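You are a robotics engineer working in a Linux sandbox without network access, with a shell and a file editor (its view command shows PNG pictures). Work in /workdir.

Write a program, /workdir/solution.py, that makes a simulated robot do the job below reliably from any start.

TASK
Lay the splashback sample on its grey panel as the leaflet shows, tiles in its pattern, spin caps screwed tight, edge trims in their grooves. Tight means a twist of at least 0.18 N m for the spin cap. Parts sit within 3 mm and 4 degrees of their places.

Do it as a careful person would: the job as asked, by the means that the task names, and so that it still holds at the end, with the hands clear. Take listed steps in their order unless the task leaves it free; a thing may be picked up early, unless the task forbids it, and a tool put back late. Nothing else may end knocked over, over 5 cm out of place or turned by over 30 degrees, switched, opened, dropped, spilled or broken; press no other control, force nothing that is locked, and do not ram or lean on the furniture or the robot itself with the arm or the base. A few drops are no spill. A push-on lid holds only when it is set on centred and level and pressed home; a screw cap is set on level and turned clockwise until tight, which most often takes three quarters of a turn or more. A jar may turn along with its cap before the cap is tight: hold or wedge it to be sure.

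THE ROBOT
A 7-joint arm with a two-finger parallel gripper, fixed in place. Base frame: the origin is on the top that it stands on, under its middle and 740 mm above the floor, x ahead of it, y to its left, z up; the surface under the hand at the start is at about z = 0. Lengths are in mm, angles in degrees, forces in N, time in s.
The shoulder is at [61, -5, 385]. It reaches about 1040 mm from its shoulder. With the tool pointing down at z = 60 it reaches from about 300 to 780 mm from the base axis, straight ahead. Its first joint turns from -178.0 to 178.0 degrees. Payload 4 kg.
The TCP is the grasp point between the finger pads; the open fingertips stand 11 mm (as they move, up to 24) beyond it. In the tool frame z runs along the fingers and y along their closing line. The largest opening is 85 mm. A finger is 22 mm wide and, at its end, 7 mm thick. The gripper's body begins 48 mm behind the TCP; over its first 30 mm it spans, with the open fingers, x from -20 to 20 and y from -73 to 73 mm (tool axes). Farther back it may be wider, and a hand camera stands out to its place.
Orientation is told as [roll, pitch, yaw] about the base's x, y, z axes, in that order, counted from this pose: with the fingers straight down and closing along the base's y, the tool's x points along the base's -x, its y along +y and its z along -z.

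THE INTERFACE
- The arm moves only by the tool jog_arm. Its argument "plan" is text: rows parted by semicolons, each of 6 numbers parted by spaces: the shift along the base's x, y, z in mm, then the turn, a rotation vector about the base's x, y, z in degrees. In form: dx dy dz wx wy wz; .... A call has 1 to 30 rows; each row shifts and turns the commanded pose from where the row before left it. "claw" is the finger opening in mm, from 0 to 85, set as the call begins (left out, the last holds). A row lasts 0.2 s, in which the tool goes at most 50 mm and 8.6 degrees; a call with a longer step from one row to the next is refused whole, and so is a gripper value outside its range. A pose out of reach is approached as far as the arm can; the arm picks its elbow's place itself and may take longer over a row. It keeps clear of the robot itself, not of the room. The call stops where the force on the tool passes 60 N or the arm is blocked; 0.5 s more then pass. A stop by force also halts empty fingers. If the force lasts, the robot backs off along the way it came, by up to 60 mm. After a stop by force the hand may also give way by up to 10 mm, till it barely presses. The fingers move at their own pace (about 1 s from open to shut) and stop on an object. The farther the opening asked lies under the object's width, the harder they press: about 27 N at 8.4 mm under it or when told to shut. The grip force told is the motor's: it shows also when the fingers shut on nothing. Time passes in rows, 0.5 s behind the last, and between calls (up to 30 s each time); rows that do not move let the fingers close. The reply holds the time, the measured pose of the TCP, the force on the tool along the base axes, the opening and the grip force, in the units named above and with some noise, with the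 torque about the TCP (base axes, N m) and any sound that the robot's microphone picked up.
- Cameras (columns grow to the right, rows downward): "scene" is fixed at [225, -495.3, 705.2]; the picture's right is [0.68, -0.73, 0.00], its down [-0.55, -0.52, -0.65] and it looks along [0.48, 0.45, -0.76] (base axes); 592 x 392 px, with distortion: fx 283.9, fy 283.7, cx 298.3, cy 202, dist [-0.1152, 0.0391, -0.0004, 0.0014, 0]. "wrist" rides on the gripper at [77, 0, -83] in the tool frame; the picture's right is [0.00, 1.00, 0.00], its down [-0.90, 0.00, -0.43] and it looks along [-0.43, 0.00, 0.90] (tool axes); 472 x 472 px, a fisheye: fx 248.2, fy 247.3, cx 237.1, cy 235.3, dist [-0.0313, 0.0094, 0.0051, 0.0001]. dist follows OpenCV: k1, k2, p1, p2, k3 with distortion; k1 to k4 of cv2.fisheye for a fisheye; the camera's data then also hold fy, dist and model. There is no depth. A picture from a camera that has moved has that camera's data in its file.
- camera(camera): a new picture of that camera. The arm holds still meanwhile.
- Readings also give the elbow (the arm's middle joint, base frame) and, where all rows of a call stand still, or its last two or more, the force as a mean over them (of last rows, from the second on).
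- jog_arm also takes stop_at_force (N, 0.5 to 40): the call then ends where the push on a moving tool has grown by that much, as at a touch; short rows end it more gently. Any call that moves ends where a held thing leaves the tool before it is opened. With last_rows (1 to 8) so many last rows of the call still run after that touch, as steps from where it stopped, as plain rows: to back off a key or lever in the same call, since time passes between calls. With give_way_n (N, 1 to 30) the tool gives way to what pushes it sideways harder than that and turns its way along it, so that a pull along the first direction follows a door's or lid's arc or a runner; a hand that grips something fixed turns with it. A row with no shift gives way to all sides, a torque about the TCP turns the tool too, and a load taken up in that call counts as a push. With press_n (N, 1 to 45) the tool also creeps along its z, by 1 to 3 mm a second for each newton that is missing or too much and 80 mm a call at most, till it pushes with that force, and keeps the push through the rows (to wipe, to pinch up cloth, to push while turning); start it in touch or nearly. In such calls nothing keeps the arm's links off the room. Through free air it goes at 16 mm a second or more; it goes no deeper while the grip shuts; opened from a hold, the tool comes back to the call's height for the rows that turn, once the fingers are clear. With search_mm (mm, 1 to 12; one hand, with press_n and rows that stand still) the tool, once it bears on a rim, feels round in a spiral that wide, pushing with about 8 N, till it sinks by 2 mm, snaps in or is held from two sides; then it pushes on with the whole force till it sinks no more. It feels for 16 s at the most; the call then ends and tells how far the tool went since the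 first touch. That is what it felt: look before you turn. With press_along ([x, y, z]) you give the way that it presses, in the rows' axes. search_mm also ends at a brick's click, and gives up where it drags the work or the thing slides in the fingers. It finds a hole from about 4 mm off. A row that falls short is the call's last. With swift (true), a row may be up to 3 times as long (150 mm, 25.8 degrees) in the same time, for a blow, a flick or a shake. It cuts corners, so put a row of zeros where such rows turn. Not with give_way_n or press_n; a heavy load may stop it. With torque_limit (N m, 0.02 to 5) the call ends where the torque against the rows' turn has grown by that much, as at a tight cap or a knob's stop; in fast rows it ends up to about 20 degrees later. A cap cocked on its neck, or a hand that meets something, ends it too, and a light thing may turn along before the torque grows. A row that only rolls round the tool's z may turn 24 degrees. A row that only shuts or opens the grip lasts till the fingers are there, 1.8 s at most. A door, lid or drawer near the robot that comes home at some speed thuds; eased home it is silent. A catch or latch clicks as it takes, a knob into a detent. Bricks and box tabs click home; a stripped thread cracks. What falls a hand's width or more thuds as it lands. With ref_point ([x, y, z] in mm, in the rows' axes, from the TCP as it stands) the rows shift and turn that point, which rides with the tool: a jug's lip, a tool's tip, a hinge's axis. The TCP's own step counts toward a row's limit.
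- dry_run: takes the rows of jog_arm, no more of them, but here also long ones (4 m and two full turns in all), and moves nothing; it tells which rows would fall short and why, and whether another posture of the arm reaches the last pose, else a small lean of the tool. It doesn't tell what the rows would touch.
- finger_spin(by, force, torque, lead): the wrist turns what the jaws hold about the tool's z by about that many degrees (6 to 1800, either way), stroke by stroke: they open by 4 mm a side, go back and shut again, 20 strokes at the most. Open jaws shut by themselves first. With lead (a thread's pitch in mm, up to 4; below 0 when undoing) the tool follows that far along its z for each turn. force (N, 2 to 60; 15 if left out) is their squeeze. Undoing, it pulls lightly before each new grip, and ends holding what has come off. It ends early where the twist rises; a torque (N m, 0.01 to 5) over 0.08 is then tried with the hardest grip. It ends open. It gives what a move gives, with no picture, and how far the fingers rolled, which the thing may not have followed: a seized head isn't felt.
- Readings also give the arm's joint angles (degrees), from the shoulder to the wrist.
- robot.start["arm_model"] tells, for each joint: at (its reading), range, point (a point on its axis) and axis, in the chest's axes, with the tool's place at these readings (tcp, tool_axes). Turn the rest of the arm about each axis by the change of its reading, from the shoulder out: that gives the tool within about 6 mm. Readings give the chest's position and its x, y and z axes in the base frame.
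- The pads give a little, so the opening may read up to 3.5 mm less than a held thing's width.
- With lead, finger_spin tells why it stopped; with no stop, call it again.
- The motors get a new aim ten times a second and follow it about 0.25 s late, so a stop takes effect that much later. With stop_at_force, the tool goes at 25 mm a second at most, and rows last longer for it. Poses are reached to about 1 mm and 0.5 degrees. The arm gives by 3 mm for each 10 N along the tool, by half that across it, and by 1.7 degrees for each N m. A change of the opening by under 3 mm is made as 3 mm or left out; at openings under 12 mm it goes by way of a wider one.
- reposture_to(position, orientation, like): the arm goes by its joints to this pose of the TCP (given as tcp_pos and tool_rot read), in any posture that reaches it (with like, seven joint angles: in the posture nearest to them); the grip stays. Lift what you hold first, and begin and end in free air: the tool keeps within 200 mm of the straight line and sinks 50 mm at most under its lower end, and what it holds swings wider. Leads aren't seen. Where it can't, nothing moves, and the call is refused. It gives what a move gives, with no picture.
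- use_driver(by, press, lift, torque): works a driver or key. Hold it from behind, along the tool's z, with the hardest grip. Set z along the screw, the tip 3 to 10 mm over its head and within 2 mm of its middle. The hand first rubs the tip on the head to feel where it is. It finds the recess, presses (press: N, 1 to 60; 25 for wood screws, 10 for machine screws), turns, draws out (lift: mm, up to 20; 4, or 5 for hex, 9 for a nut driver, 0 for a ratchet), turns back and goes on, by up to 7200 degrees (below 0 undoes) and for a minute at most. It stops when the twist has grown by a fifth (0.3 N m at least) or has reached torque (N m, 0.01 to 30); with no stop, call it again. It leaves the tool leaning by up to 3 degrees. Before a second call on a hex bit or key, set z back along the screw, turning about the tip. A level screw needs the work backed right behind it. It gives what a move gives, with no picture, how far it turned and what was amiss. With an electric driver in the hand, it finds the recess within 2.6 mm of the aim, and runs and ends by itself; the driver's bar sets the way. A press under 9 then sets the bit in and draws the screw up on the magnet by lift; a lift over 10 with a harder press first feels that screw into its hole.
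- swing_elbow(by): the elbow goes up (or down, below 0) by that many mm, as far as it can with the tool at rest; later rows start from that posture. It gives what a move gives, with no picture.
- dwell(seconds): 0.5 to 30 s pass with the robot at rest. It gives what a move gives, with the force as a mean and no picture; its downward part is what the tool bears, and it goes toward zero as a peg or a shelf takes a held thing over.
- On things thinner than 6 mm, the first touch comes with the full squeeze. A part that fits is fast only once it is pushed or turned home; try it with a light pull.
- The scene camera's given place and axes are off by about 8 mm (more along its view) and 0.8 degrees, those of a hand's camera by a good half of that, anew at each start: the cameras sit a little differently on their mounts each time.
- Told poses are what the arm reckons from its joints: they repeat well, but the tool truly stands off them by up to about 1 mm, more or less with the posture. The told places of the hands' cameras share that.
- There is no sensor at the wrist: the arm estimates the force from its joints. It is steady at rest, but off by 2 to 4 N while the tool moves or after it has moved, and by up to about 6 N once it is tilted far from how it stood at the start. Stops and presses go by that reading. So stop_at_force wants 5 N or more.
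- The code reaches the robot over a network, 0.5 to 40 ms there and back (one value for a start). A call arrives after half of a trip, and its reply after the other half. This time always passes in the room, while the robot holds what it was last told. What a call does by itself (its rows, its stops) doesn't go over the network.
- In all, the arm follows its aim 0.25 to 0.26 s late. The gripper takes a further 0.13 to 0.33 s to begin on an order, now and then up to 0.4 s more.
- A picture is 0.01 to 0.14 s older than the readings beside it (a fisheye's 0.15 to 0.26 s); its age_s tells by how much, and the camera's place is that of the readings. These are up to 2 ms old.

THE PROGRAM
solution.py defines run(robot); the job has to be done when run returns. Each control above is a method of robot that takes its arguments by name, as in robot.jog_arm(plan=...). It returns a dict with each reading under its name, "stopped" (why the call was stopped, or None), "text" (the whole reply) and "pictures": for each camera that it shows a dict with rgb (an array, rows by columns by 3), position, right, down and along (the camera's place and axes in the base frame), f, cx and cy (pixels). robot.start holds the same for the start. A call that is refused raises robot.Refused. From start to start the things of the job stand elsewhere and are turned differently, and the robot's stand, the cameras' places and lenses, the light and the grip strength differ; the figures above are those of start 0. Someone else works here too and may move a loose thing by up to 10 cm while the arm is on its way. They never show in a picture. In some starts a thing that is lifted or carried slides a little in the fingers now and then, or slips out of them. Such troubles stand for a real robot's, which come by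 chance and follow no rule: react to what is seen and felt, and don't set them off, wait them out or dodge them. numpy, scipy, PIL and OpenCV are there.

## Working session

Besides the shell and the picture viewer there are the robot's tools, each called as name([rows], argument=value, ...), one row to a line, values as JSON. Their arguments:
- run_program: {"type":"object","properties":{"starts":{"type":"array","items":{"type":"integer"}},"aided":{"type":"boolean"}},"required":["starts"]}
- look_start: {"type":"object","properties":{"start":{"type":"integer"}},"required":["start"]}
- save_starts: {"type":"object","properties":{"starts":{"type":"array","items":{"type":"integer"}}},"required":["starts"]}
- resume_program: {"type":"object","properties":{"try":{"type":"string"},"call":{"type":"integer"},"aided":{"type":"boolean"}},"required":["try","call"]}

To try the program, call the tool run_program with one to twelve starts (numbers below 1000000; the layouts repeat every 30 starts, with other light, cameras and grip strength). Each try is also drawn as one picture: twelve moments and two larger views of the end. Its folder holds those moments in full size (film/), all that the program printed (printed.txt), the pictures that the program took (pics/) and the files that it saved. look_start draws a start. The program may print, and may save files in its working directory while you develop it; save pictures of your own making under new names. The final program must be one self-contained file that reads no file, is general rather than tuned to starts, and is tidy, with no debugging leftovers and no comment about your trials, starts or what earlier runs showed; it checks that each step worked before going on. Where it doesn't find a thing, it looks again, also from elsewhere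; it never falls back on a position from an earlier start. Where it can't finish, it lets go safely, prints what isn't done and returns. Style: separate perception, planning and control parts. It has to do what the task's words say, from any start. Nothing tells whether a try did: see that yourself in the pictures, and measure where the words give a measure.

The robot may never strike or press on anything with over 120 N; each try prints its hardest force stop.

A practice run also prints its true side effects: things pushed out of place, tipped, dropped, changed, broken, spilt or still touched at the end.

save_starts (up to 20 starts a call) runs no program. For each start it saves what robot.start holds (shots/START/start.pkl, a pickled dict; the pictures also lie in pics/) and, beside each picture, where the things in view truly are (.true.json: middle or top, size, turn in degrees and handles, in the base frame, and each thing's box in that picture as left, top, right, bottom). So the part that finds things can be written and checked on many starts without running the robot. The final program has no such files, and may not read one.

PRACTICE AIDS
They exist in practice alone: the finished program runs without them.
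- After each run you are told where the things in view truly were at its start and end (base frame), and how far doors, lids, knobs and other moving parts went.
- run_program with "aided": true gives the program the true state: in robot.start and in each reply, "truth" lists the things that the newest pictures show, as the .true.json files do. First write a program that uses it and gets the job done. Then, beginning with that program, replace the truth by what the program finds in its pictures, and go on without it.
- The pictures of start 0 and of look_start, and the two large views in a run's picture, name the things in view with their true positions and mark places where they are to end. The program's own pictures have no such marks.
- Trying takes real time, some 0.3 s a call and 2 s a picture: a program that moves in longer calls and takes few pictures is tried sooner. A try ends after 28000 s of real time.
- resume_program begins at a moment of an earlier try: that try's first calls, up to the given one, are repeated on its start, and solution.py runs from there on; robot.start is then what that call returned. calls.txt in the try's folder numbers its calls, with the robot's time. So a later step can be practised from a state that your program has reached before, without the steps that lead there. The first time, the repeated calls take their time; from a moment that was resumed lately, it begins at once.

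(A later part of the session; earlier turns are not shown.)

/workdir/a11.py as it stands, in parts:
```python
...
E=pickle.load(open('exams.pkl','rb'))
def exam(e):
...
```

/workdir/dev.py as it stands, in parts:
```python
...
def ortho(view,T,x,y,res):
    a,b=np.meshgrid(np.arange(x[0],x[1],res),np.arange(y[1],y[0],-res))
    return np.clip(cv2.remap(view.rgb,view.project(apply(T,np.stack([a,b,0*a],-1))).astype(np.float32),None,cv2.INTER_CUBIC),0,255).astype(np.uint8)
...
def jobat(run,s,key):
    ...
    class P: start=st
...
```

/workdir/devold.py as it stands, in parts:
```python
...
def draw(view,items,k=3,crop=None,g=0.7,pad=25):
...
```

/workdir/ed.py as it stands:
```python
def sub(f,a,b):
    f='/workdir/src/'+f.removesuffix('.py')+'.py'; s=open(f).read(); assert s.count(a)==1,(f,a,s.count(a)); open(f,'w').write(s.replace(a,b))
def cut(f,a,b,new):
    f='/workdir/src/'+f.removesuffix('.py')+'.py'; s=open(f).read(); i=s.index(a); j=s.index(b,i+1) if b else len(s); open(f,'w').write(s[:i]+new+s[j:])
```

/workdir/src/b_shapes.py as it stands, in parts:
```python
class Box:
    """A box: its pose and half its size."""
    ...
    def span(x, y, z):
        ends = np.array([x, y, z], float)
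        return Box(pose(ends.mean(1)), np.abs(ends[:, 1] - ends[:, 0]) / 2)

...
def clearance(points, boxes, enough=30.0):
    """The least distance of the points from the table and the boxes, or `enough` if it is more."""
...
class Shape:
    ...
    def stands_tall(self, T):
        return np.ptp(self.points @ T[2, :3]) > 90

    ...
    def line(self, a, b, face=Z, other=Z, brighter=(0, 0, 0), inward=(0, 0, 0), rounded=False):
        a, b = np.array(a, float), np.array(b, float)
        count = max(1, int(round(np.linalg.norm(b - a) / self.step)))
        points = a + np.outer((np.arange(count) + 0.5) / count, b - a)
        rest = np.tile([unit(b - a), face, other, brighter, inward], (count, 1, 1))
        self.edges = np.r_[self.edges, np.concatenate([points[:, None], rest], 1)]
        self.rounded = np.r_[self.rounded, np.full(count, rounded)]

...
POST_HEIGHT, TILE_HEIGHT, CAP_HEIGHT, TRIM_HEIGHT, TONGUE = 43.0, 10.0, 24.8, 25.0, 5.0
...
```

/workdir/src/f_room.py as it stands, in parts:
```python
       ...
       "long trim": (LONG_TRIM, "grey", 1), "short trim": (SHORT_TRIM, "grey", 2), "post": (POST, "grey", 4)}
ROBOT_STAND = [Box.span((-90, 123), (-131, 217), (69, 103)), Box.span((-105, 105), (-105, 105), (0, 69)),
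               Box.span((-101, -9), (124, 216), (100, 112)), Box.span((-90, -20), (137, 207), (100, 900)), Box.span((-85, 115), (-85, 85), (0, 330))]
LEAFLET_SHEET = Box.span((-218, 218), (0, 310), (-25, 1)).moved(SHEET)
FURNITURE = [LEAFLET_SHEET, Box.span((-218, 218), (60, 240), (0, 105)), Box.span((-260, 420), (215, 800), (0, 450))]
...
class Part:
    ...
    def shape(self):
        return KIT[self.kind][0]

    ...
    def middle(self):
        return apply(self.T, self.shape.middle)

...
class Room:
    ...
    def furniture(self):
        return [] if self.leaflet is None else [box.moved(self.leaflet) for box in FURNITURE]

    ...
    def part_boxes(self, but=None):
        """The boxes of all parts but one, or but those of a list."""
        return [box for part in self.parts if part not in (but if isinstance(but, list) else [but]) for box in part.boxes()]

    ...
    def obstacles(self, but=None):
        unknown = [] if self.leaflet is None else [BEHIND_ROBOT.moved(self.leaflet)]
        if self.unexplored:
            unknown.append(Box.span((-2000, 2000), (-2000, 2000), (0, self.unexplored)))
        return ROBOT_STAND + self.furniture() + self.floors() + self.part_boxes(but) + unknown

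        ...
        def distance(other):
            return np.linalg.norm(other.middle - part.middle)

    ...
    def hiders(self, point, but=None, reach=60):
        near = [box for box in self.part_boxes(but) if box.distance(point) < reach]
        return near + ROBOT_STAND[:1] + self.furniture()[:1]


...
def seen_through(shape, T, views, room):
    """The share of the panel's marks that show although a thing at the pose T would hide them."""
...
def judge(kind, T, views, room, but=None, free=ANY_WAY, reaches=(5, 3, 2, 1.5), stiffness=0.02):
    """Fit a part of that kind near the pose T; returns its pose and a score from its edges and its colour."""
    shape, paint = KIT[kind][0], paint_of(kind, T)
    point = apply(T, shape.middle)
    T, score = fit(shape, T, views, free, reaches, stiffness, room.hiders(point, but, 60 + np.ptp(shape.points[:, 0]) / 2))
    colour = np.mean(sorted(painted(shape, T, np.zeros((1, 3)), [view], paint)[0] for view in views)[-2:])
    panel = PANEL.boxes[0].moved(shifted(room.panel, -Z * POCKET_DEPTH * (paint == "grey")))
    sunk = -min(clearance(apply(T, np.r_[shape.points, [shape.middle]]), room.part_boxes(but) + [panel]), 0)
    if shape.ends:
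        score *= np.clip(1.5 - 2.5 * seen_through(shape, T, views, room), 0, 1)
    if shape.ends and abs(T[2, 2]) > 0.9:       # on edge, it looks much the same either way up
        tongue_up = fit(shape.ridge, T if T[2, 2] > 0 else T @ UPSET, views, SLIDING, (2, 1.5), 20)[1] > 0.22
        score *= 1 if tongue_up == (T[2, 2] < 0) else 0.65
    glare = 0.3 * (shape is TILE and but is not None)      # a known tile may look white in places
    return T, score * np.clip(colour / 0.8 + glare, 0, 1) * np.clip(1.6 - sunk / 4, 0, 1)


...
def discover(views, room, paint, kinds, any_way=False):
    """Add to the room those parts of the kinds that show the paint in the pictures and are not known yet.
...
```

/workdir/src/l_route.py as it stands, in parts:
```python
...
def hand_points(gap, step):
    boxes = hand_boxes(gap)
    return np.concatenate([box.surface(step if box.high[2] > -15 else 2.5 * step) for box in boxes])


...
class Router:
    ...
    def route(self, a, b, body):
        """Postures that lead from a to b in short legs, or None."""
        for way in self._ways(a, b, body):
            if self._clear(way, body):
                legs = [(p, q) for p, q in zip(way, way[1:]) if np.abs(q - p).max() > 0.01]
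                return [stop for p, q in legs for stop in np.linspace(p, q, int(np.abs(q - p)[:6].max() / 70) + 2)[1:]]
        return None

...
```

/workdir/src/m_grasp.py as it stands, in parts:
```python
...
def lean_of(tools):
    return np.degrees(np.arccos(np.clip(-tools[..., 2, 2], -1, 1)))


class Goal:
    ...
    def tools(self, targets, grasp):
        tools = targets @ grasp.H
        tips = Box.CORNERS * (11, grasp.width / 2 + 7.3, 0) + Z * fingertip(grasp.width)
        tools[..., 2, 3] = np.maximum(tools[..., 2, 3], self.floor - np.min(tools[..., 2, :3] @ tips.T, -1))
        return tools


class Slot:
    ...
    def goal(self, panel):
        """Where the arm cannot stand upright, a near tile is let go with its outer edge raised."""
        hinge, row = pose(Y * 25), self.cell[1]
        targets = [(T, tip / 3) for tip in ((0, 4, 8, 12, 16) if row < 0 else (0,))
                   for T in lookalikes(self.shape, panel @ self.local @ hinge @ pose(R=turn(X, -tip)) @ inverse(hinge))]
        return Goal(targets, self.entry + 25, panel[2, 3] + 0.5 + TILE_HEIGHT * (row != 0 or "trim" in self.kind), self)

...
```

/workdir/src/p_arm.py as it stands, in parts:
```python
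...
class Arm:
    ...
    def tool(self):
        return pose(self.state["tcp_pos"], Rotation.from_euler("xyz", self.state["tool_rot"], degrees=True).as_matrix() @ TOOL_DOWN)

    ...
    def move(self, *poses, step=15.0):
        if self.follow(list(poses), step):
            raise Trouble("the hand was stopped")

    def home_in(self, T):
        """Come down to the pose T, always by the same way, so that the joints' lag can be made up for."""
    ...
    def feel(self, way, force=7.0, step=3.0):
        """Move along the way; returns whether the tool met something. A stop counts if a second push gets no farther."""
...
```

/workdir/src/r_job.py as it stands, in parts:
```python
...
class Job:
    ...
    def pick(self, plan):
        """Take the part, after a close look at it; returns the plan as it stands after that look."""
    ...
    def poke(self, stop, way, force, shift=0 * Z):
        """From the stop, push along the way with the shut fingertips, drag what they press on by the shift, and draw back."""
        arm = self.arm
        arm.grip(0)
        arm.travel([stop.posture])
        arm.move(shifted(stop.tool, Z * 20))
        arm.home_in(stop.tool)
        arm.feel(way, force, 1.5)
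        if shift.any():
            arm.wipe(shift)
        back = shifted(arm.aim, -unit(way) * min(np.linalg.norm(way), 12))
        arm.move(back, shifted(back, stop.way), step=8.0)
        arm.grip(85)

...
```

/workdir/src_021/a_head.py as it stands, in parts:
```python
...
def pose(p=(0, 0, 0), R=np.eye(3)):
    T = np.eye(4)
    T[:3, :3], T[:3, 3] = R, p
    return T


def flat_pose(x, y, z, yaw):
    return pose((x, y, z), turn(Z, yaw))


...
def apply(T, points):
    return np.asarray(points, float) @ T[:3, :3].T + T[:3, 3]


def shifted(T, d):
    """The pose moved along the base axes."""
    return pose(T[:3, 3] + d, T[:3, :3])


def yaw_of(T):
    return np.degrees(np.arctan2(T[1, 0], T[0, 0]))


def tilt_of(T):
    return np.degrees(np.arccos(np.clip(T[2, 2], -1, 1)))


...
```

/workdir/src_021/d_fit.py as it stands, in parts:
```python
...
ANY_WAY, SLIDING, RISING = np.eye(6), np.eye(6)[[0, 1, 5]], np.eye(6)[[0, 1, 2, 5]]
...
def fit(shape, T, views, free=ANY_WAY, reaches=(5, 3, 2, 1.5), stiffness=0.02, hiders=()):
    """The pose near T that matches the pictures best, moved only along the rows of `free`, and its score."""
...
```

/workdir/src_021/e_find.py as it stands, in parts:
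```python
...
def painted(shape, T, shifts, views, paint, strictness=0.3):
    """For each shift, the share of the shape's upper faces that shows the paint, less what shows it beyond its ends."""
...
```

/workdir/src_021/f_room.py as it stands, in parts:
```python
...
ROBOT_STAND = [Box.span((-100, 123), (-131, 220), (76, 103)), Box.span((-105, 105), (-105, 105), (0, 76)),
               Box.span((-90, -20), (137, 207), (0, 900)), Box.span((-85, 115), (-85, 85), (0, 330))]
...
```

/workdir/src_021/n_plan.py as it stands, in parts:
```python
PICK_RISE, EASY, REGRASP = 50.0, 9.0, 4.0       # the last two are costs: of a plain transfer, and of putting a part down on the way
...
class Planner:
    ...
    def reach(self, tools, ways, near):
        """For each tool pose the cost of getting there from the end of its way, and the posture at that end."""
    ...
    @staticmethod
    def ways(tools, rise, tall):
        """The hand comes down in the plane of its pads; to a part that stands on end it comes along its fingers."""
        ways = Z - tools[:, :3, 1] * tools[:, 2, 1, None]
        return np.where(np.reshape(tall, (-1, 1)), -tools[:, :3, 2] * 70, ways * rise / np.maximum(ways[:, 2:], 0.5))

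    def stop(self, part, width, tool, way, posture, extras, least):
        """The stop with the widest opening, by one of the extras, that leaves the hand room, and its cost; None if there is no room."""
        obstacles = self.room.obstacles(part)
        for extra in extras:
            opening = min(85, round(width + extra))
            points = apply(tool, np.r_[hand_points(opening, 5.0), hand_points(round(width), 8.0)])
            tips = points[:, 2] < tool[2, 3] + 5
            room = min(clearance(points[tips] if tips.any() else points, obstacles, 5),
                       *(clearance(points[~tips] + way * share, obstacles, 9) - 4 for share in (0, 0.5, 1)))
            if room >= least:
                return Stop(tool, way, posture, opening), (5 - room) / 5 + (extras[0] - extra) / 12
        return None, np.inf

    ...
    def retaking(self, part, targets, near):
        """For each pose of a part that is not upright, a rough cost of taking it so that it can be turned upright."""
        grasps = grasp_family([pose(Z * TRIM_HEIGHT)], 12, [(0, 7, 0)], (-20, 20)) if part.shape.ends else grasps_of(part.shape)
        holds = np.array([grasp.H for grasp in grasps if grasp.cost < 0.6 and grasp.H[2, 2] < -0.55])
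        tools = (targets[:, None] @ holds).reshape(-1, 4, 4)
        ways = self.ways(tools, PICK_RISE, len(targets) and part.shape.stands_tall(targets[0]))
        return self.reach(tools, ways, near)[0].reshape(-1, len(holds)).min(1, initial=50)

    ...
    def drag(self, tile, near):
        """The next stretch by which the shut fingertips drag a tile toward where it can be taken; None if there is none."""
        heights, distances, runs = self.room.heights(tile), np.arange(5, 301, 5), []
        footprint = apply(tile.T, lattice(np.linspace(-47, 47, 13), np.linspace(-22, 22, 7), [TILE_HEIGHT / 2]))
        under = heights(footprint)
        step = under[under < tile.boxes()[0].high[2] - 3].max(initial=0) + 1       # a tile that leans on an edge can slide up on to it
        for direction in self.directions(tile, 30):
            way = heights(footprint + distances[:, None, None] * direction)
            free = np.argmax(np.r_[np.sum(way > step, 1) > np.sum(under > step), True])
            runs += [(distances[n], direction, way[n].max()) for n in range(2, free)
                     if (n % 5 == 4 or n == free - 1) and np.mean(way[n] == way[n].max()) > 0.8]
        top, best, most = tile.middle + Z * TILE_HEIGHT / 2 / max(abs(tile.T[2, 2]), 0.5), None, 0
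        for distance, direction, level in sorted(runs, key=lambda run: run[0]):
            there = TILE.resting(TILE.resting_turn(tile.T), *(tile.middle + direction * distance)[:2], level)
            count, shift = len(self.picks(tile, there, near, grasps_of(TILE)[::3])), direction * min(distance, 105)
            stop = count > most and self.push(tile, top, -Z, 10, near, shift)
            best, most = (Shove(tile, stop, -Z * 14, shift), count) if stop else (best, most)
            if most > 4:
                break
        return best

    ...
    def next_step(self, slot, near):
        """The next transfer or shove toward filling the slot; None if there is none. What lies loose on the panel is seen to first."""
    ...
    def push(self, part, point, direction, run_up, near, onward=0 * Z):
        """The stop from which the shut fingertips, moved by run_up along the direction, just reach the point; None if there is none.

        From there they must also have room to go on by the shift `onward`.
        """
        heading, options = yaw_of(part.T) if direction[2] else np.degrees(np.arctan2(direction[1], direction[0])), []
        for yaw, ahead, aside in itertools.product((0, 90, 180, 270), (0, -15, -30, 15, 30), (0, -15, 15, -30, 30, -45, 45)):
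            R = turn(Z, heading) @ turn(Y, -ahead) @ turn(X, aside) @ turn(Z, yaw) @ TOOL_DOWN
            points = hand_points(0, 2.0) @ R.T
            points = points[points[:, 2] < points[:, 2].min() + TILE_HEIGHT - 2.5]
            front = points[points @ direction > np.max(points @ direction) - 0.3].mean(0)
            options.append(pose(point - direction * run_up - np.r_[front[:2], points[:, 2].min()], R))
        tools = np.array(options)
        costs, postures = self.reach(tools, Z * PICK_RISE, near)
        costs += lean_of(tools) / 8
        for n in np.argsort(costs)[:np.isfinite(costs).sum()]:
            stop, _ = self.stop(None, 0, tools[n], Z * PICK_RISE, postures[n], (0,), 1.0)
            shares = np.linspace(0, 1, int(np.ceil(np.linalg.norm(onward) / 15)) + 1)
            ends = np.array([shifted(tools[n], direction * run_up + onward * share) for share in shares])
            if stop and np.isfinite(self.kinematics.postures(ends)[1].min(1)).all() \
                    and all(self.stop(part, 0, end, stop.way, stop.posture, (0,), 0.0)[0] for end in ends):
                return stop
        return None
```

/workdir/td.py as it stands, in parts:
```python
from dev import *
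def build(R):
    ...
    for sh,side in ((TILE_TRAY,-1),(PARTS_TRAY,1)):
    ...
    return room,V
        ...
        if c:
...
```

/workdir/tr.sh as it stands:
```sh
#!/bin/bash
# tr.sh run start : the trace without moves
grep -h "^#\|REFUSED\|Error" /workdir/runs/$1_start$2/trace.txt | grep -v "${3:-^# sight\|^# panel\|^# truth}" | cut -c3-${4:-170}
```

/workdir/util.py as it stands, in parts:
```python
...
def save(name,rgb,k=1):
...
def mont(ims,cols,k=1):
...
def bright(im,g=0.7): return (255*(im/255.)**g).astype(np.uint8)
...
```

```bash
cd /workdir && python3 - <<'E'
from ed import *
sub('n_plan.py','''    def ways(tools, rise, tall):
        """The hand comes down in the plane of its pads; to a part that stands on end it comes along its fingers."""
        ways = Z - tools[:, :3, 1] * tools[:, 2, 1, None]
        return np.where(np.reshape(tall, (-1, 1)), -tools[:, :3, 2] * 70, ways * rise / np.maximum(ways[:, 2:], 0.5))
''','''    def ways(tools, rise, tall=False):
        """The hand comes down in the plane of its pads. To a part that stands on end, and near the foot plate, it comes along its fingers."""
        ways, along = Z - tools[:, :3, 1] * tools[:, 2, 1, None], tall | (ROBOT_STAND[0].distance(tools[:, :3, 3] * (1, 1, 0) + Z * 80) < 65)
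        return np.where(along[:, None], -tools[:, :3, 2] * 70, ways * rise / np.maximum(ways[:, 2:], 0.5))
''')
sub('n_plan.py','''        obstacles = self.room.obstacles(part)
        for extra in extras:
            opening = min(85, round(width + extra))
            points = apply(tool, np.r_[hand_points(opening, 5.0), hand_points(round(width), 8.0)])
            tips = points[:, 2] < tool[2, 3] + 5
            room = min(clearance(points[tips] if tips.any() else points, obstacles, 5),
                       *(clearance(points[~tips] + way * share, obstacles, 9) - 4 for share in (0, 0.5, 1)))
''','''        obstacles = self.room.obstacles(part)
        for extra in extras if clearance(apply(tool, hand_points(85, 8.0)) + way, obstacles, 5) > 4 else ():
            opening = min(85, round(width + extra))
            points = apply(tool, np.r_[hand_points(opening, 5.0), hand_points(round(width), 8.0)])
            tips = points[:, 2] < max(tool[2, 3] + 5, points[:, 2].min() + 1)
            room = min(clearance(np.concatenate([points[tips] + way * share for share in (0, 0.25, 0.5)]), obstacles, 5),
                       *(clearance(points[~tips] + shift, obstacles, 9) - 4 for shift in (0, Z * 12, way / 2, way)))
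''')
sub('n_plan.py','''        ways = self.ways(tools, PICK_RISE, len(targets) and part.shape.stands_tall(targets[0]))''','''        ways = self.ways(tools, PICK_RISE, any(map(part.shape.stands_tall, targets[:1])))''')
sub('n_plan.py','''        top, best, most = tile.middle + Z * TILE_HEIGHT / 2 / max(abs(tile.T[2, 2]), 0.5), None, 0
''','''        tops = [tile.middle + tile.T[:3, 0] * along + Z * TILE_HEIGHT / 2 / max(abs(tile.T[2, 2]), 0.5) for along in (0, -34, 34)]
        best, most = None, 0
''')
sub('n_plan.py','''            stop = count > most and self.push(tile, top, -Z, 10, near, shift)
''','''            stop = count > most and next(filter(None, (self.push(tile, top, -Z, 10, near, shift) for top in tops)), None)
''')
sub('n_plan.py','''        costs, postures = self.reach(tools, Z * PICK_RISE, near)
        costs += lean_of(tools) / 8
        for n in np.argsort(costs)[:np.isfinite(costs).sum()]:
            stop, _ = self.stop(None, 0, tools[n], Z * PICK_RISE, postures[n], (0,), 1.0)
''','''        ways = self.ways(tools, PICK_RISE)
        costs, postures = self.reach(tools, ways, near)
        costs += lean_of(tools) / 8
        for n in np.argsort(costs)[:np.isfinite(costs).sum()]:
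            stop, _ = self.stop(None, 0, tools[n], ways[n], postures[n], (0,), 1.0)
''')
sub('r_job.py','''        arm.move(shifted(stop.tool, Z * 20))
        arm.home_in(stop.tool)
        arm.feel(way, force, 1.5)''','''        arm.move(shifted(stop.tool, stop.way * 0.3))
        arm.home_in(stop.tool)
        arm.feel(way, force, 1.5)''')
E
cat > a16.py <<'E'
from dev import *
def show(plan):
    if plan is None: return None
    if isinstance(plan,Shove): return 'shove',plan.stop.tool[:3,3],plan.stop.tool[:3,2],plan.stop.way,plan.stop.posture.round(),'way',plan.way,'shift',plan.shift
    return 'transfer %.1f'%plan.cost,'slot' if plan.goal.slot else 'park',plan.grasp.width,plan.pick.tool[:3,3],plan.pick.tool[:3,2],plan.pick.way,plan.pick.opening,'lean %.0f %.0f'%(lean_of(plan.pick.tool),lean_of(plan.place.tool))
if __name__=='__main__':
  for s,key in ((196,'near left tile'),(183,'near right post')):
    job=jobat('021',s,key); r=job.room; P=job.planner; near=np.array([60,40,0,120,0,20,0.])
    slot=next(x for x in job.slots if x.name==key)
    for k in range(4):
        t0=time.time(); plan=P.next_step(slot,near); print(s,show(plan),round(time.time()-t0),'s')
        if plan is None: break
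        q=plan.stop.posture if isinstance(plan,Shove) else plan.pick.posture
        print('  route',P.router.route(near,q,hand_points(0 if isinstance(plan,Shove) else 85,11.0)) is not None)
        if not isinstance(plan,Shove): break
        plan.part.T=shifted(plan.part.T,(plan.way+plan.shift)*(1,1,0))
    del job
E
python3 a16.py
```

```text
196 ('transfer 18.9', 'park', 50, array([-47.24, 263.86,  24.93]), array([-0.48, -0.5 , -0.72]), array([33.83, 34.93, 50.35]), 72, 'lean 44 44') 3 s
  route True
183 ('transfer 8.1', 'park', 14, array([145.02, 101.37,  49.9 ]), array([-0.55, -0.28, -0.79]), array([38.27, 19.81, 55.16]), 18, 'lean 38 38') 2 s
  route True
```

```bash
cd /workdir && cat > a17.py <<'E'
from dev import *
job=jobat('021',183,'near right post'); r=job.room
ims=[]
for i in (41,43,45,47,49,50):
    v=job.view(i); print(i,v.pose[:3,3]); im=bright(ortho(v,pose(Z*0),(-50,250),(-100,200),0.6),0.5).copy()
    for t in range(-50,251,50):
        cv2.line(im,(int((t+50)/0.6),0),(int((t+50)/0.6),500),(255,0,0),1); cv2.putText(im,str(t),(int((t+50)/0.6)+2,12),0,0.4,(255,255,0))
    for t in range(-100,201,50):
        cv2.line(im,(0,int((200-t)/0.6)),(500,int((200-t)/0.6)),(255,0,0),1); cv2.putText(im,str(t),(2,int((200-t)/0.6)-2),0,0.4,(255,255,0))
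    cv2.circle(im,(int(50/.6),int(200/.6)),int(105/.6),(0,255,0),1)
    ims.append(im)
save('v/a17.png',mont(ims,3))
E
python3 a17.py
```

```text
41 [220.94 215.77 206.18]
43 [200.06 157.03 224.85]
45 [217.88 212.56 256.76]
47 [201.96 167.23 225.26]
49 [216.75 213.64 207.46]
50 [270.55 105.78 111.67]
```

View /workdir/v/a17.png

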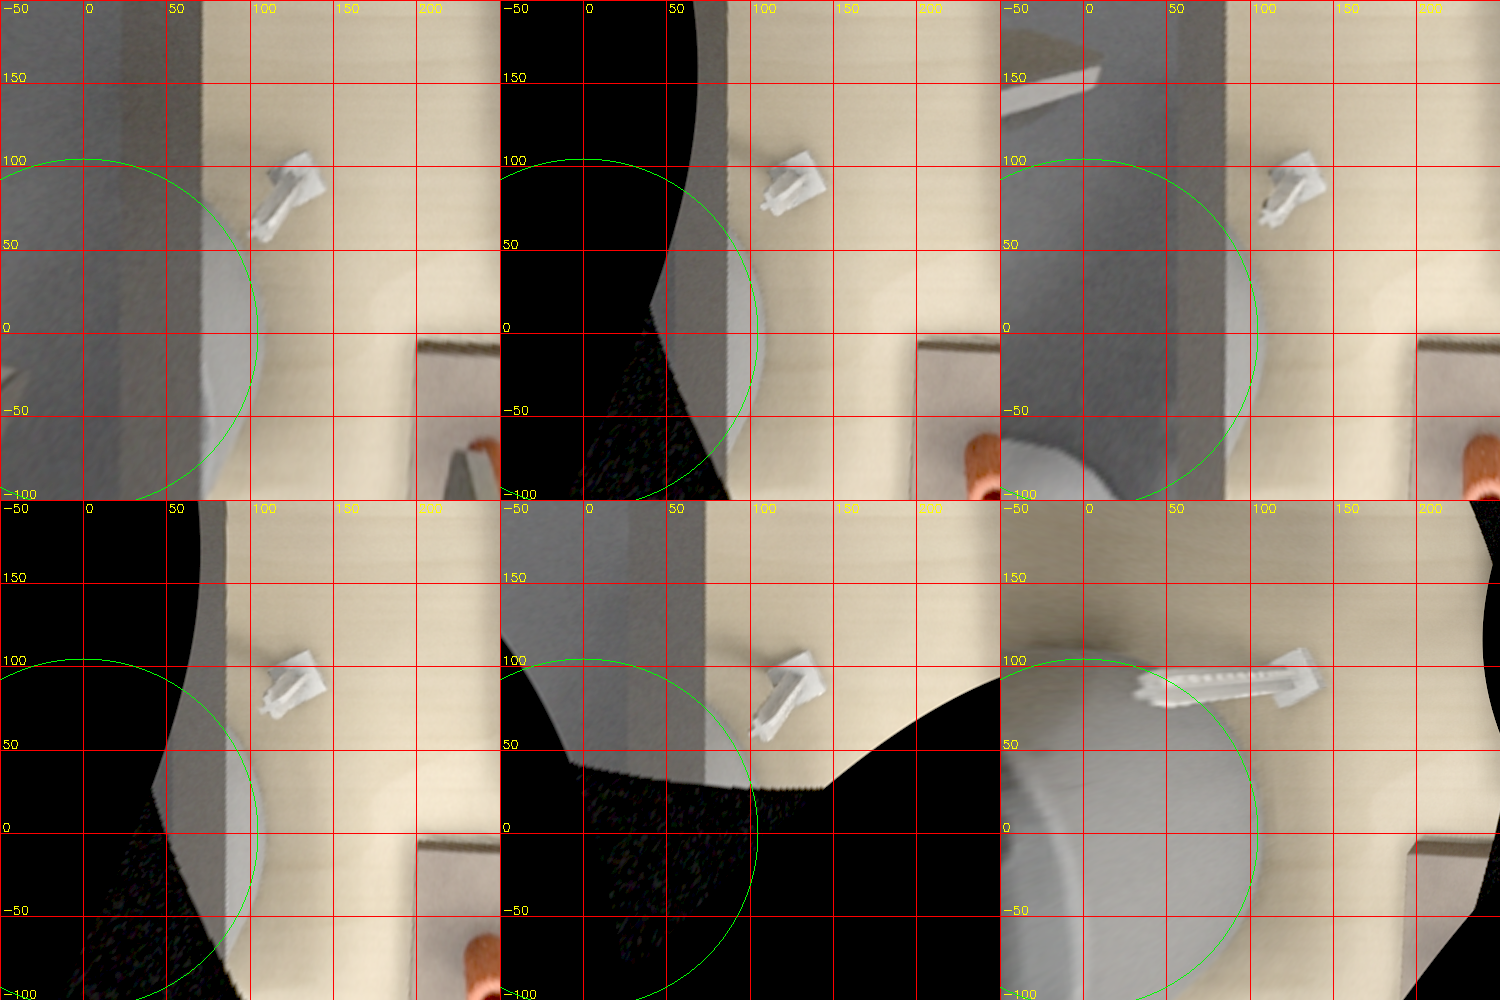

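```bash
cd /workdir && python3 - <<'E'
from ed import *
cut('f_room.py','ROBOT_STAND = [','LEAFLET_SHEET =','''ROBOT_STAND = [Box.span((-90, 123), (-131, 217), (69, 103)), Box.span((-85, 115), (-85, 85), (103, 330)),      # foot plate, first joint
               Box.span((-101, -9), (124, 216), (103, 112)), Box.span((-90, -20), (137, 207), (112, 900)),     # mast
               *(Box(flat_pose(0, 0, 35, yaw), (111, 46, 35)) for yaw in (0, 45, 90, 135))]                    # round foot
''')
E
sed -n 3,12p src/f_room.py; python3 a16.py; cat tp2.py
```

```text
KIT = {"blue": (TILE, "blue", 3), "green": (TILE, "green", 3), "cream": (TILE, "cream", 3), "cap": (CAP, "red", 4),
       "long trim": (LONG_TRIM, "grey", 1), "short trim": (SHORT_TRIM, "grey", 2), "post": (POST, "grey", 4)}
ROBOT_STAND = [Box.span((-90, 123), (-131, 217), (69, 103)), Box.span((-85, 115), (-85, 85), (103, 330)),      # foot plate, first joint
               Box.span((-101, -9), (124, 216), (103, 112)), Box.span((-90, -20), (137, 207), (112, 900)),     # mast
               *(Box(flat_pose(0, 0, 35, yaw), (111, 46, 35)) for yaw in (0, 45, 90, 135))]                    # round foot
LEAFLET_SHEET = Box.span((-218, 218), (0, 310), (-25, 1)).moved(SHEET)
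FURNITURE = [LEAFLET_SHEET, Box.span((-218, 218), (60, 240), (0, 105)), Box.span((-260, 420), (215, 800), (0, 450))]
BEHIND_ROBOT = Box.span((-1500, 1500), (-1500, -680), (0, 1500))
BENCH = Box.span((-565, 620), (-600, 195), (-50, 80))      # these four in the leaflet's frame

196 ('transfer 18.9', 'park', 50, array([-47.24, 263.86,  24.93]), array([-0.48, -0.5 , -0.72]), array([33.83, 34.93, 50.35]), 72, 'lean 44 44') 3 s
  route True
183 ('transfer 8.1', 'park', 14, array([145.02, 101.37,  49.9 ]), array([-0.55, -0.28, -0.79]), array([38.27, 19.81, 55.16]), 18, 'lean 38 38') 2 s
  route True
from tc import *
src=open('tp.py').read(); exec(src[src.index('PAT='):src.index("if __name__")])
for s in (map(int,sys.argv[2:]) if sys.argv[2:] else sorted(C)):
    r,views=case(s)
    for n,p in enumerate(r.parts):
        if p.shape.ends: study(p,views('trim%d'%n),r)
    simulate(s,r,False,sys.argv[1]); sys.stdout.flush()
```

```bash
cd /workdir && cat tp.py | cut -c1-220; cat tc.py | cut -c1-200; ls *.pkl; cat mk.sh e5.py e10.py
```

```text
from td import *
PAT={(-1, -1): 'green', (-1, 0): 'cream', (-1, 1): 'blue', (0, -1): 'cream', (0, 0): 'blue', (0, 1): 'green', (1, -1): 'blue', (1, 0): 'green', (1, 1): 'cream'}
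def simulate(s,room,verbose=True,only=''):
    st=load(s%30); pl=Planner(Router(Kinematics(st),room)); q=np.array(st['joint angles'])
    for slot in slots_for(PAT):
        if any(p.slot and p.slot.name==slot.name for p in room.parts): continue
        p=None
        for k in range(6 if only in slot.name else 0):
            t=time.time(); r=pl.next_step(slot,q)
            if not r: print(s,slot.name,'NONE',[(p.middle.round(),round(tilt_of(p.T))) for p in room.loose(slot.kind)],'%.1fs'%(time.time()-t)); break
            if isinstance(r,Shove): print(s,slot.name,'SHOVE',r.part.kind,r.way.round(),r.stop.tool[:3,3].round(),round(lean_of(r.stop.tool)),'%.1fs'%(time.time()-t)); pl.shoves.append((r.part.middle,unit((r.way+r.shift)
            a,b=r.pick,r.place
            if verbose or not r.goal.slot or r.cost>12: print(s,slot.name,'' if r.goal.slot else 'PARK %s %s'%(r.part.kind,r.target[:3,3].round()),'c %.1f w'%r.cost,r.grasp.width,'tilt %.0f>%.0f lean %.0f %.0f'%(tilt_of(
            if pl.router.route(q,a.posture,hand_points(85,11.0)) is None: print('   no way to pick')
            room.parts.remove(r.part)
            if pl.router.route(a.posture,b.posture,np.r_[hand_points(round(r.grasp.width),11.0),apply(inverse(r.grasp.H),r.part.shape.points[::3])]) is None: print('   no way to place')
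            room.parts.append(r.part)
            q=b.posture; r.part.T=r.target
            if r.goal.slot: p=r.part; break
        if room.loose(slot.kind):
            p=p or room.loose(slot.kind)[0]; p.T,p.slot=room.panel@slot.local,slot
            if slot.kind=='cap' and only in slot.name:
                t=time.time(); stop,sw=pl.strokes(p.T,q)
                if verbose or not stop or lean_of(stop.tool)>1: print('   strokes',stop and (round(lean_of(stop.tool)),stop.posture.round()),sw,'%.1fs'%(time.time()-t))
if __name__=='__main__':
  for s in map(int,sys.argv[1:]):
    R=getrun(s); room,V=build(R); discover(V,room); room.unexplored=0; simulate(s,room,len(sys.argv)==2)
from dev import *
C=pickle.load(open('/workdir/trims.pkl','rb'))
def case(s):
    S=C[s]['snaps']['survey']; r=Room(); r.panel,r.leaflet,r.unexplored=S['panel'],S['leaflet'],0.0; r.trays=list(zip((TILE_TRAY,PARTS_TRAY),S['trays']))
    o=Optics(); o.mount,o.grey=S['mount'],S['grey']
    r.parts=[Part(k,T,sc) for k,T,sc,sl in S['parts']]
    def views(tag): return [mkview(l,o) for l in C[s]['log'] if l['tag']==tag]
    return r,views
exams.pkl
hold.pkl
m0.pkl
refusals.pkl
room1.pkl
room20.pkl
routes.pkl
trims.pkl
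#!/bin/bash
cd /workdir; cat src/[a-w]_*.py src/x_exp.py $1 > solution.py; python3 -c "import ast;ast.parse(open('solution.py').read())"
def run(robot): main(robot)
def prepare(job):
    for s in job.slots:
        if s.name in ('long trim','left trim'): s.tries=s.tries[1:]
def run(robot): main(robot)
```

```bash
cd /workdir && (nohup python3 tp2.py "" > tp2.out 2>&1 &) ; cat > a12.py <<'E'
from a11 import *
for k in (('021',198,256),('021',190,292)):
    e=E[k]; r,p,V=exam(e); print(k,e['kind'],e['true'],e['middle'],p.middle,tilt_of(p.T),yaw_of(p.T),[(q.kind,q.middle,q.slot and q.slot.name) for q in r.parts if 'trim' in q.kind],[(k,T[:3,3]) for k,T,sc,sl in e['S']['parts'] if 'trim' in k])
E
python3 a12.py; ./tr.sh 021 198 | sed -n '/long trim/,$p' | grep "examined\|RESULT\|TROUBLE\|DOUBT\|OUT" | head -30
```

```text
('021', 198, 256) long trim None [459.98 259.6    6.  ] [459.98 259.6    6.  ] 0.0 126.85607389067262 [('long trim', array([459.98, 259.6 ,   6.  ]), None)] [('short trim', array([ 614.51, -124.19,   15.  ])), ('short trim', array([651.55, -22.71,  15.  ]))]
('021', 190, 292) long trim None [ 683.43 -154.82   22.5 ] [ 683.43 -154.82   22.5 ] 0.0 -134.59291240530007 [('long trim', array([ 683.43, -154.82,   22.5 ]), None)] [('long trim', array([ 721.01, -145.58,   16.  ]))]
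RESULT far left post 0.48 [0.02 0.59 0.   0.   0.   1.32] [302.46 209.36  40.5 ] T[303.0, 210.0, 40.0] y-42 t0
RESULT far right post 0.44 [-0.28  0.53  0.    0.    0.    2.47] [378.74 139.38  40.5 ] T[379.0, 140.0, 40.0] y138 t0
RESULT near left post 0.47 [ 1.01  0.59  0.   -0.   -0.   -1.79] [267.48 169.66  40.5 ] T[267.0, 170.0, 40.0] y138 t0
RESULT near right post 0.43 [0.56 0.12 0.   0.   0.   2.56] [342.49  99.46  40.5 ] T[343.0, 100.0, 40.0] y137 t0
RESULT middle centre tile 0.60 [ 0.87 -0.06  0.    0.    0.    0.02] [322.04 153.94  29.  ] T[323.0, 154.0, 29.0] y-43 t0
RESULT middle left tile 0.78 [-1.15  0.2   0.   -0.    0.   -0.05] [246.86 225.6   29.  ] T[246.0, 226.0, 29.0] y137 t0
RESULT middle left tile 0.51 [-0.3   0.29  0.   -0.    0.   -0.38] [247.36 224.7   29.  ] T[247.0, 226.0, 29.0] y137 t0
TROUBLE the part slipped out of the fingers
RESULT middle right tile 0.60 [-0.26  0.38  0.    0.    0.   -0.14] [398.51  85.14  29.  ] T[399.0, 85.0, 29.0] y-43 t0
RESULT far centre tile 0.78 [ 0.62 -0.04  0.    0.    0.   -0.2 ] [358.38 193.71  29.  ] T[360.0, 194.0, 29.0] y-43 t0
TROUBLE the part slipped out of the fingers
RESULT far left tile 0.81 [ 0.78  0.73  0.    0.   -0.   -1.69] [283.4 264.1  29. ] T[284.0, 265.0, 29.0] y-44 t0
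RESULT far left tile 0.66 [ 0.84 -0.55  0.    0.    0.   -0.41] [282.83 262.58  29.  ] T[283.0, 264.0, 29.0] y-43 t0
RESULT far right tile 0.52 [-0.22 -0.13  0.    0.    0.    0.24] [434.23 124.54  29.  ] T[436.0, 124.0, 29.0] y-42 t0
RESULT near centre tile 0.77 [0.28 0.13 0.   0.   0.   0.2 ] [286.88 115.54  29.  ] T[287.0, 116.0, 29.0] y-42 t0
TROUBLE the part slipped out of the fingers
examined long trim False 0.76 [229.45 309.29  34.68] 43.00 None
RESULT near left tile 0.72 [-0.62  0.01  0.    0.    0.    0.13] [210.72 185.48  29.  ] T[210.0, 186.0, 29.0] y137 t0
RESULT near right tile 0.84 [ 1.08 -0.16  0.    0.    0.   -0.26] [363.62  44.42  29.  ] T[363.0, 45.0, 29.0] y-43 t0
RESULT near right tile 0.55 [ 1.28 -0.49  0.    0.    0.   -0.12] [362.85  44.2   29.  ] T[363.0, 45.0, 29.0] y-43 t0
RESULT near right tile 0.51 [ 1.14 -0.37  0.    0.    0.   -0.12] [362.46  44.86  29.  ] T[363.0, 45.0, 29.0] y-43 t0
RESULT near right tile 0.66 [-0.38 -0.5   0.    0.    0.    0.04] [361.04  45.68  29.  ] T[363.0, 46.0, 29.0] y-43 t0
examined long trim True 0.52 [ 681.71 -121.46   27.5 ] 0.00 None
examined short trim True 0.59 [652.2  -23.03  27.5 ] 0.00 T[653.0, -23.0, 23.0] y44 t0
TROUBLE the fingers did not shut on the long trim
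examined short trim True 0.50 [651.91 -22.63  27.5 ] 0.00 T[653.0, -23.0, 23.0] y44 t0
examined short trim True 0.51 [ 613.49 -123.77   27.5 ] 0.00 T[615.0, -124.0, 23.0] y44 t0
examined long trim True 0.59 [ 680.44 -123.54   27.5 ] 0.00 None
TROUBLE the fingers did not shut on the long trim
examined long trim True 0.58 [ 680.45 -123.66   27.5 ] 0.00 None
```

```bash
cd /workdir && ./tr.sh 021 198 | sed -n '/RESULT long trim/,$p' | head -24;  ./tr.sh 021 190 | sed -n '/= long trim/,$p' | head -8; cat > a12.py <<'E'
from a11 import *
e=E[('021',198,256)]; r,p,V=exam(e)
save('v/a12.png',mont([draw(v,[(p.shape,p.T)],2,crop=400)[::1,::1] for v in V],4))
E
python3 a12.py
```

```text
RESULT long trim 0.60 [ 0.55  0.44  5.   -0.    0.   -0.01] [380.27 217.49  36.5 ] None
===== long trim 1292
plan 2.37 slot 0.00 0.00 12
pick long trim [382.02 215.75  36.5 ] 0.00 0.60 [ 1.75 -1.74  0.    0.   -0.   -0.04] None
TROUBLE the fingers did not shut on the long trim
===== long trim 1300
===== long trim 1318
examined long trim True 0.51 [459.98 259.6    6.  ] 90.00 None
TROUBLE no long trim was found that can be taken
===== long trim 1342
===== long trim 1360
examined short trim True 0.49 [652.28 -23.14  27.5 ] 0.00 T[653.0, -23.0, 23.0] y44 t0
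TROUBLE no long trim was found that can be taken
===== long trim 1372
===== long trim 1381
TROUBLE no long trim was found that can be taken
===== long trim 1381
===== long trim 1390
TROUBLE no long trim was found that can be taken
===== long trim 1390
===== long trim 1399
examined short trim True 0.47 [652.17 -22.83  27.5 ] 0.00 T[653.0, -23.0, 23.0] y44 t0
examined short trim False 0.50 [456.89  35.52  41.79] 87.84 None
TROUBLE no long trim was found that can be taken
===== long trim 1602
examined long trim True 0.65 [ 683.43 -154.82   22.5 ] 0.00 None
plan 3.28 slot 0.00 0.00 12
pick long trim [ 683.74 -154.55   22.5 ] 0.00 0.65 [ 0.32  0.27  0.    0.   -0.   -0.  ] None
touch [ 0.03  0.02 -0.5  -0.01 -0.12 -0.04] [417.18 238.9   24.  ] None
lowered 3.20 3.20 [-12.58  11.87  -3.2    0.77   0.79   0.01]
slid True [-0.91  0.18  2.73 -0.   -1.1  -0.01]
lowered 0.20 0.20 [ 0.32 -0.53 -0.2   0.14  0.    0.12]
```

View /workdir/v/a12.png

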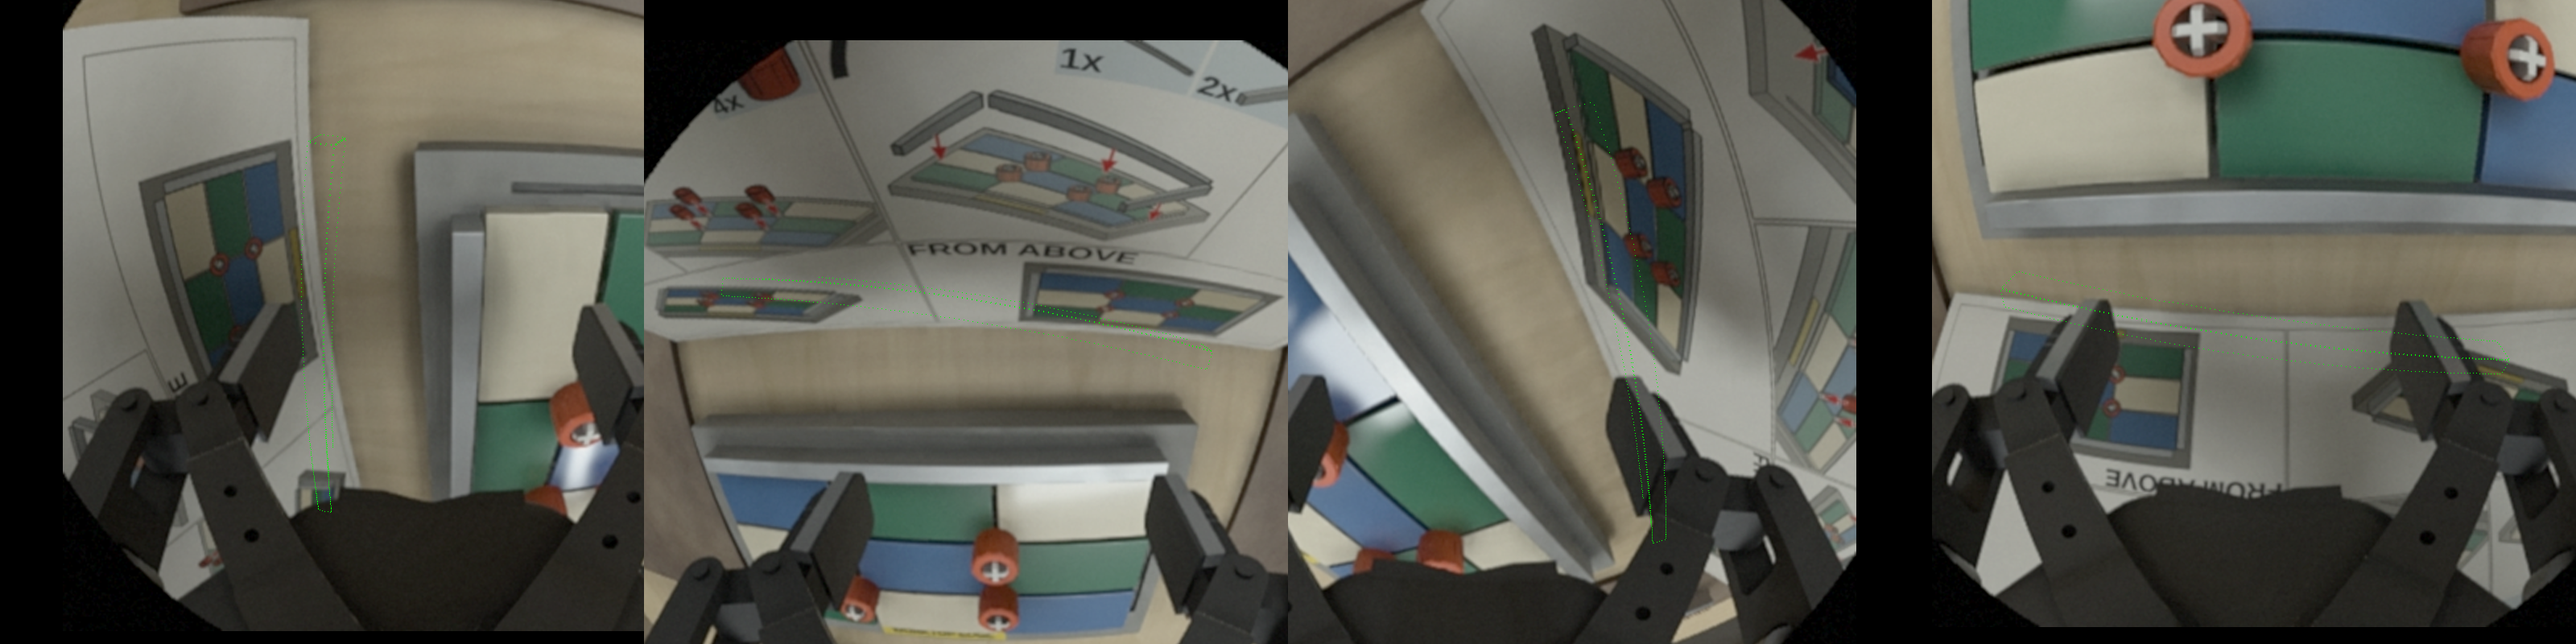

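```bash
cd /workdir && python3 - <<'E'
from ed import *
sub('f_room.py','''room.part_boxes(but) + [panel]), 0)''','''room.part_boxes(but) + room.furniture() + [panel]), 0)''')
E
cat > a20.py <<'E'
from dev import *
for s in (202,199,187,195):
    job=jobat('021',s,None); r=job.room; L=job.log
    idx=[i for i,l in enumerate(L) if l['tag']==L[-1]['tag']][:3]; V=[job.view(i) for i in idx]
    trims=[p for p in r.parts if 'trim' in p.kind]; out=[]
    for t in trims:
        T=t.T; sc=judge(t.kind,T,V,r,t,SLIDING,stiffness=np.array([0.1,0.1,0.5]))[1]; f=fit(t.shape,T,V,SLIDING,(3,2,1.5),np.array([.1,.1,.5]),r.hiders(t.middle,t,200))[1]
        col=[painted(t.shape,T,np.zeros((1,3)),[v],'grey')[0] for v in V]; st=seen_through(t.shape,T,V,r)
        r.parts.remove(t); before=list(r.parts); discover(V,r,'grey',['long trim','short trim','post']); new=[p for p in r.parts if p not in before]
        print(s,idx,t.kind,t.middle,'judge %.2f fit %.2f through %.2f'%(sc,f,st),np.array(col),[(p.kind,p.middle.round(),round(tilt_of(p.T)),round(p.score,2)) for p in new])
        r.parts=before+[t]
    del job,L,V
E
python3 a20.py; cat tp2.out
```

```text
202 [222, 223, 224] long trim [435.7   64.87  31.5 ] judge 0.08 fit 0.83 through 0.48 [0.43 0.2  0.42] []
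202 [222, 223, 224] short trim [346.69 224.71  31.5 ] judge 0.08 fit 0.81 through 0.41 [0.38 0.   0.  ] []
202 [222, 223, 224] short trim [351.33 -97.46  31.5 ] judge 0.11 fit 0.75 through 0.30 [0.27 0.22 0.23] [('short trim', array([374., -99.,  31.]), 55, np.float64(0.4))]
199 [308, 309, 310] long trim [423.27 165.21  31.5 ] judge 0.03 fit 0.76 through 0.53 [0.27 0.28 0.19] []
199 [308, 309, 310] short trim [350.17 332.92  31.5 ] judge 0.10 fit 0.84 through 0.35 [0.17 0.36 0.14] [('short trim', array([330., 335.,  32.]), 56, np.float64(0.31))]
199 [308, 309, 310] short trim [323.56  11.82  31.5 ] judge 0.10 fit 0.73 through 0.19 [0.16 0.09 0.18] [('short trim', array([314.,  12.,  33.]), 55, np.float64(0.62))]
187 [254, 255, 256] long trim [453.38 106.92  31.5 ] judge 0.04 fit 0.78 through 0.49 [0.18 0.23 0.24] []
187 [254, 255, 256] short trim [277.22 156.26  31.5 ] judge 0.10 fit 0.82 through 0.34 [0.13 0.28 0.15] []
187 [254, 255, 256] short trim [509.24 -67.3   31.5 ] judge 0.01 fit 0.68 through 0.49 [0.   0.07 0.  ] []
195 [211, 212, 213] long trim [454.81 166.25  31.5 ] judge 0.08 fit 0.77 through 0.40 [0.32 0.16 0.22] [('long trim', array([478., 201.,  39.]), 50, np.float64(0.68))]
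195 [211, 212, 213] short trim [368.54 327.58  31.5 ] judge 0.06 fit 0.79 through 0.42 [0.38 0.   0.02] []
195 [211, 212, 213] short trim [367.69   5.38  31.5 ] judge 0.18 fit 0.75 through 0.20 [0.32 0.08 0.27] [('short trim', array([360.,   5.,  37.]), 180, np.float64(0.6))]
120 near right tile  c 13.7 w 50 tilt 0>16 lean 0 16 72 60 5.3s
   strokes (8, array([ -8.,  43., -46., 139.,  72.,  38., -16.])) 120 0.7s
   strokes (8, array([ 20.,  43., -46., 140.,  70.,  38., -27.])) 90 0.7s
   strokes (16, array([ 30.,  34.,   0., 140.,  18.,  22.,   7.])) 60 0.7s
121 near right tile  c 14.7 w 50 tilt 0>4 lean 32 32 72 60 5.1s
   strokes (8, array([ -9.,  43., -46., 138.,  66.,  37., -34.])) 90 0.7s
   strokes (8, array([ 50.,  33.,  -0., 136.,  11.,  18.,  14.])) 60 0.7s
   strokes (16, array([  49.,   36.,   26.,  140.,  -24.,   24., -137.])) 60 0.7s
121 long trim PARK long trim [430. 400. 159.] c 27.6 w 25.0 tilt 90>90 lean 20 70 29 41 2.0s
121 right trim PARK short trim [ 301. -174.   87.] c 25.6 w 25.0 tilt 90>90 lean 44 46 47 41 1.9s
```

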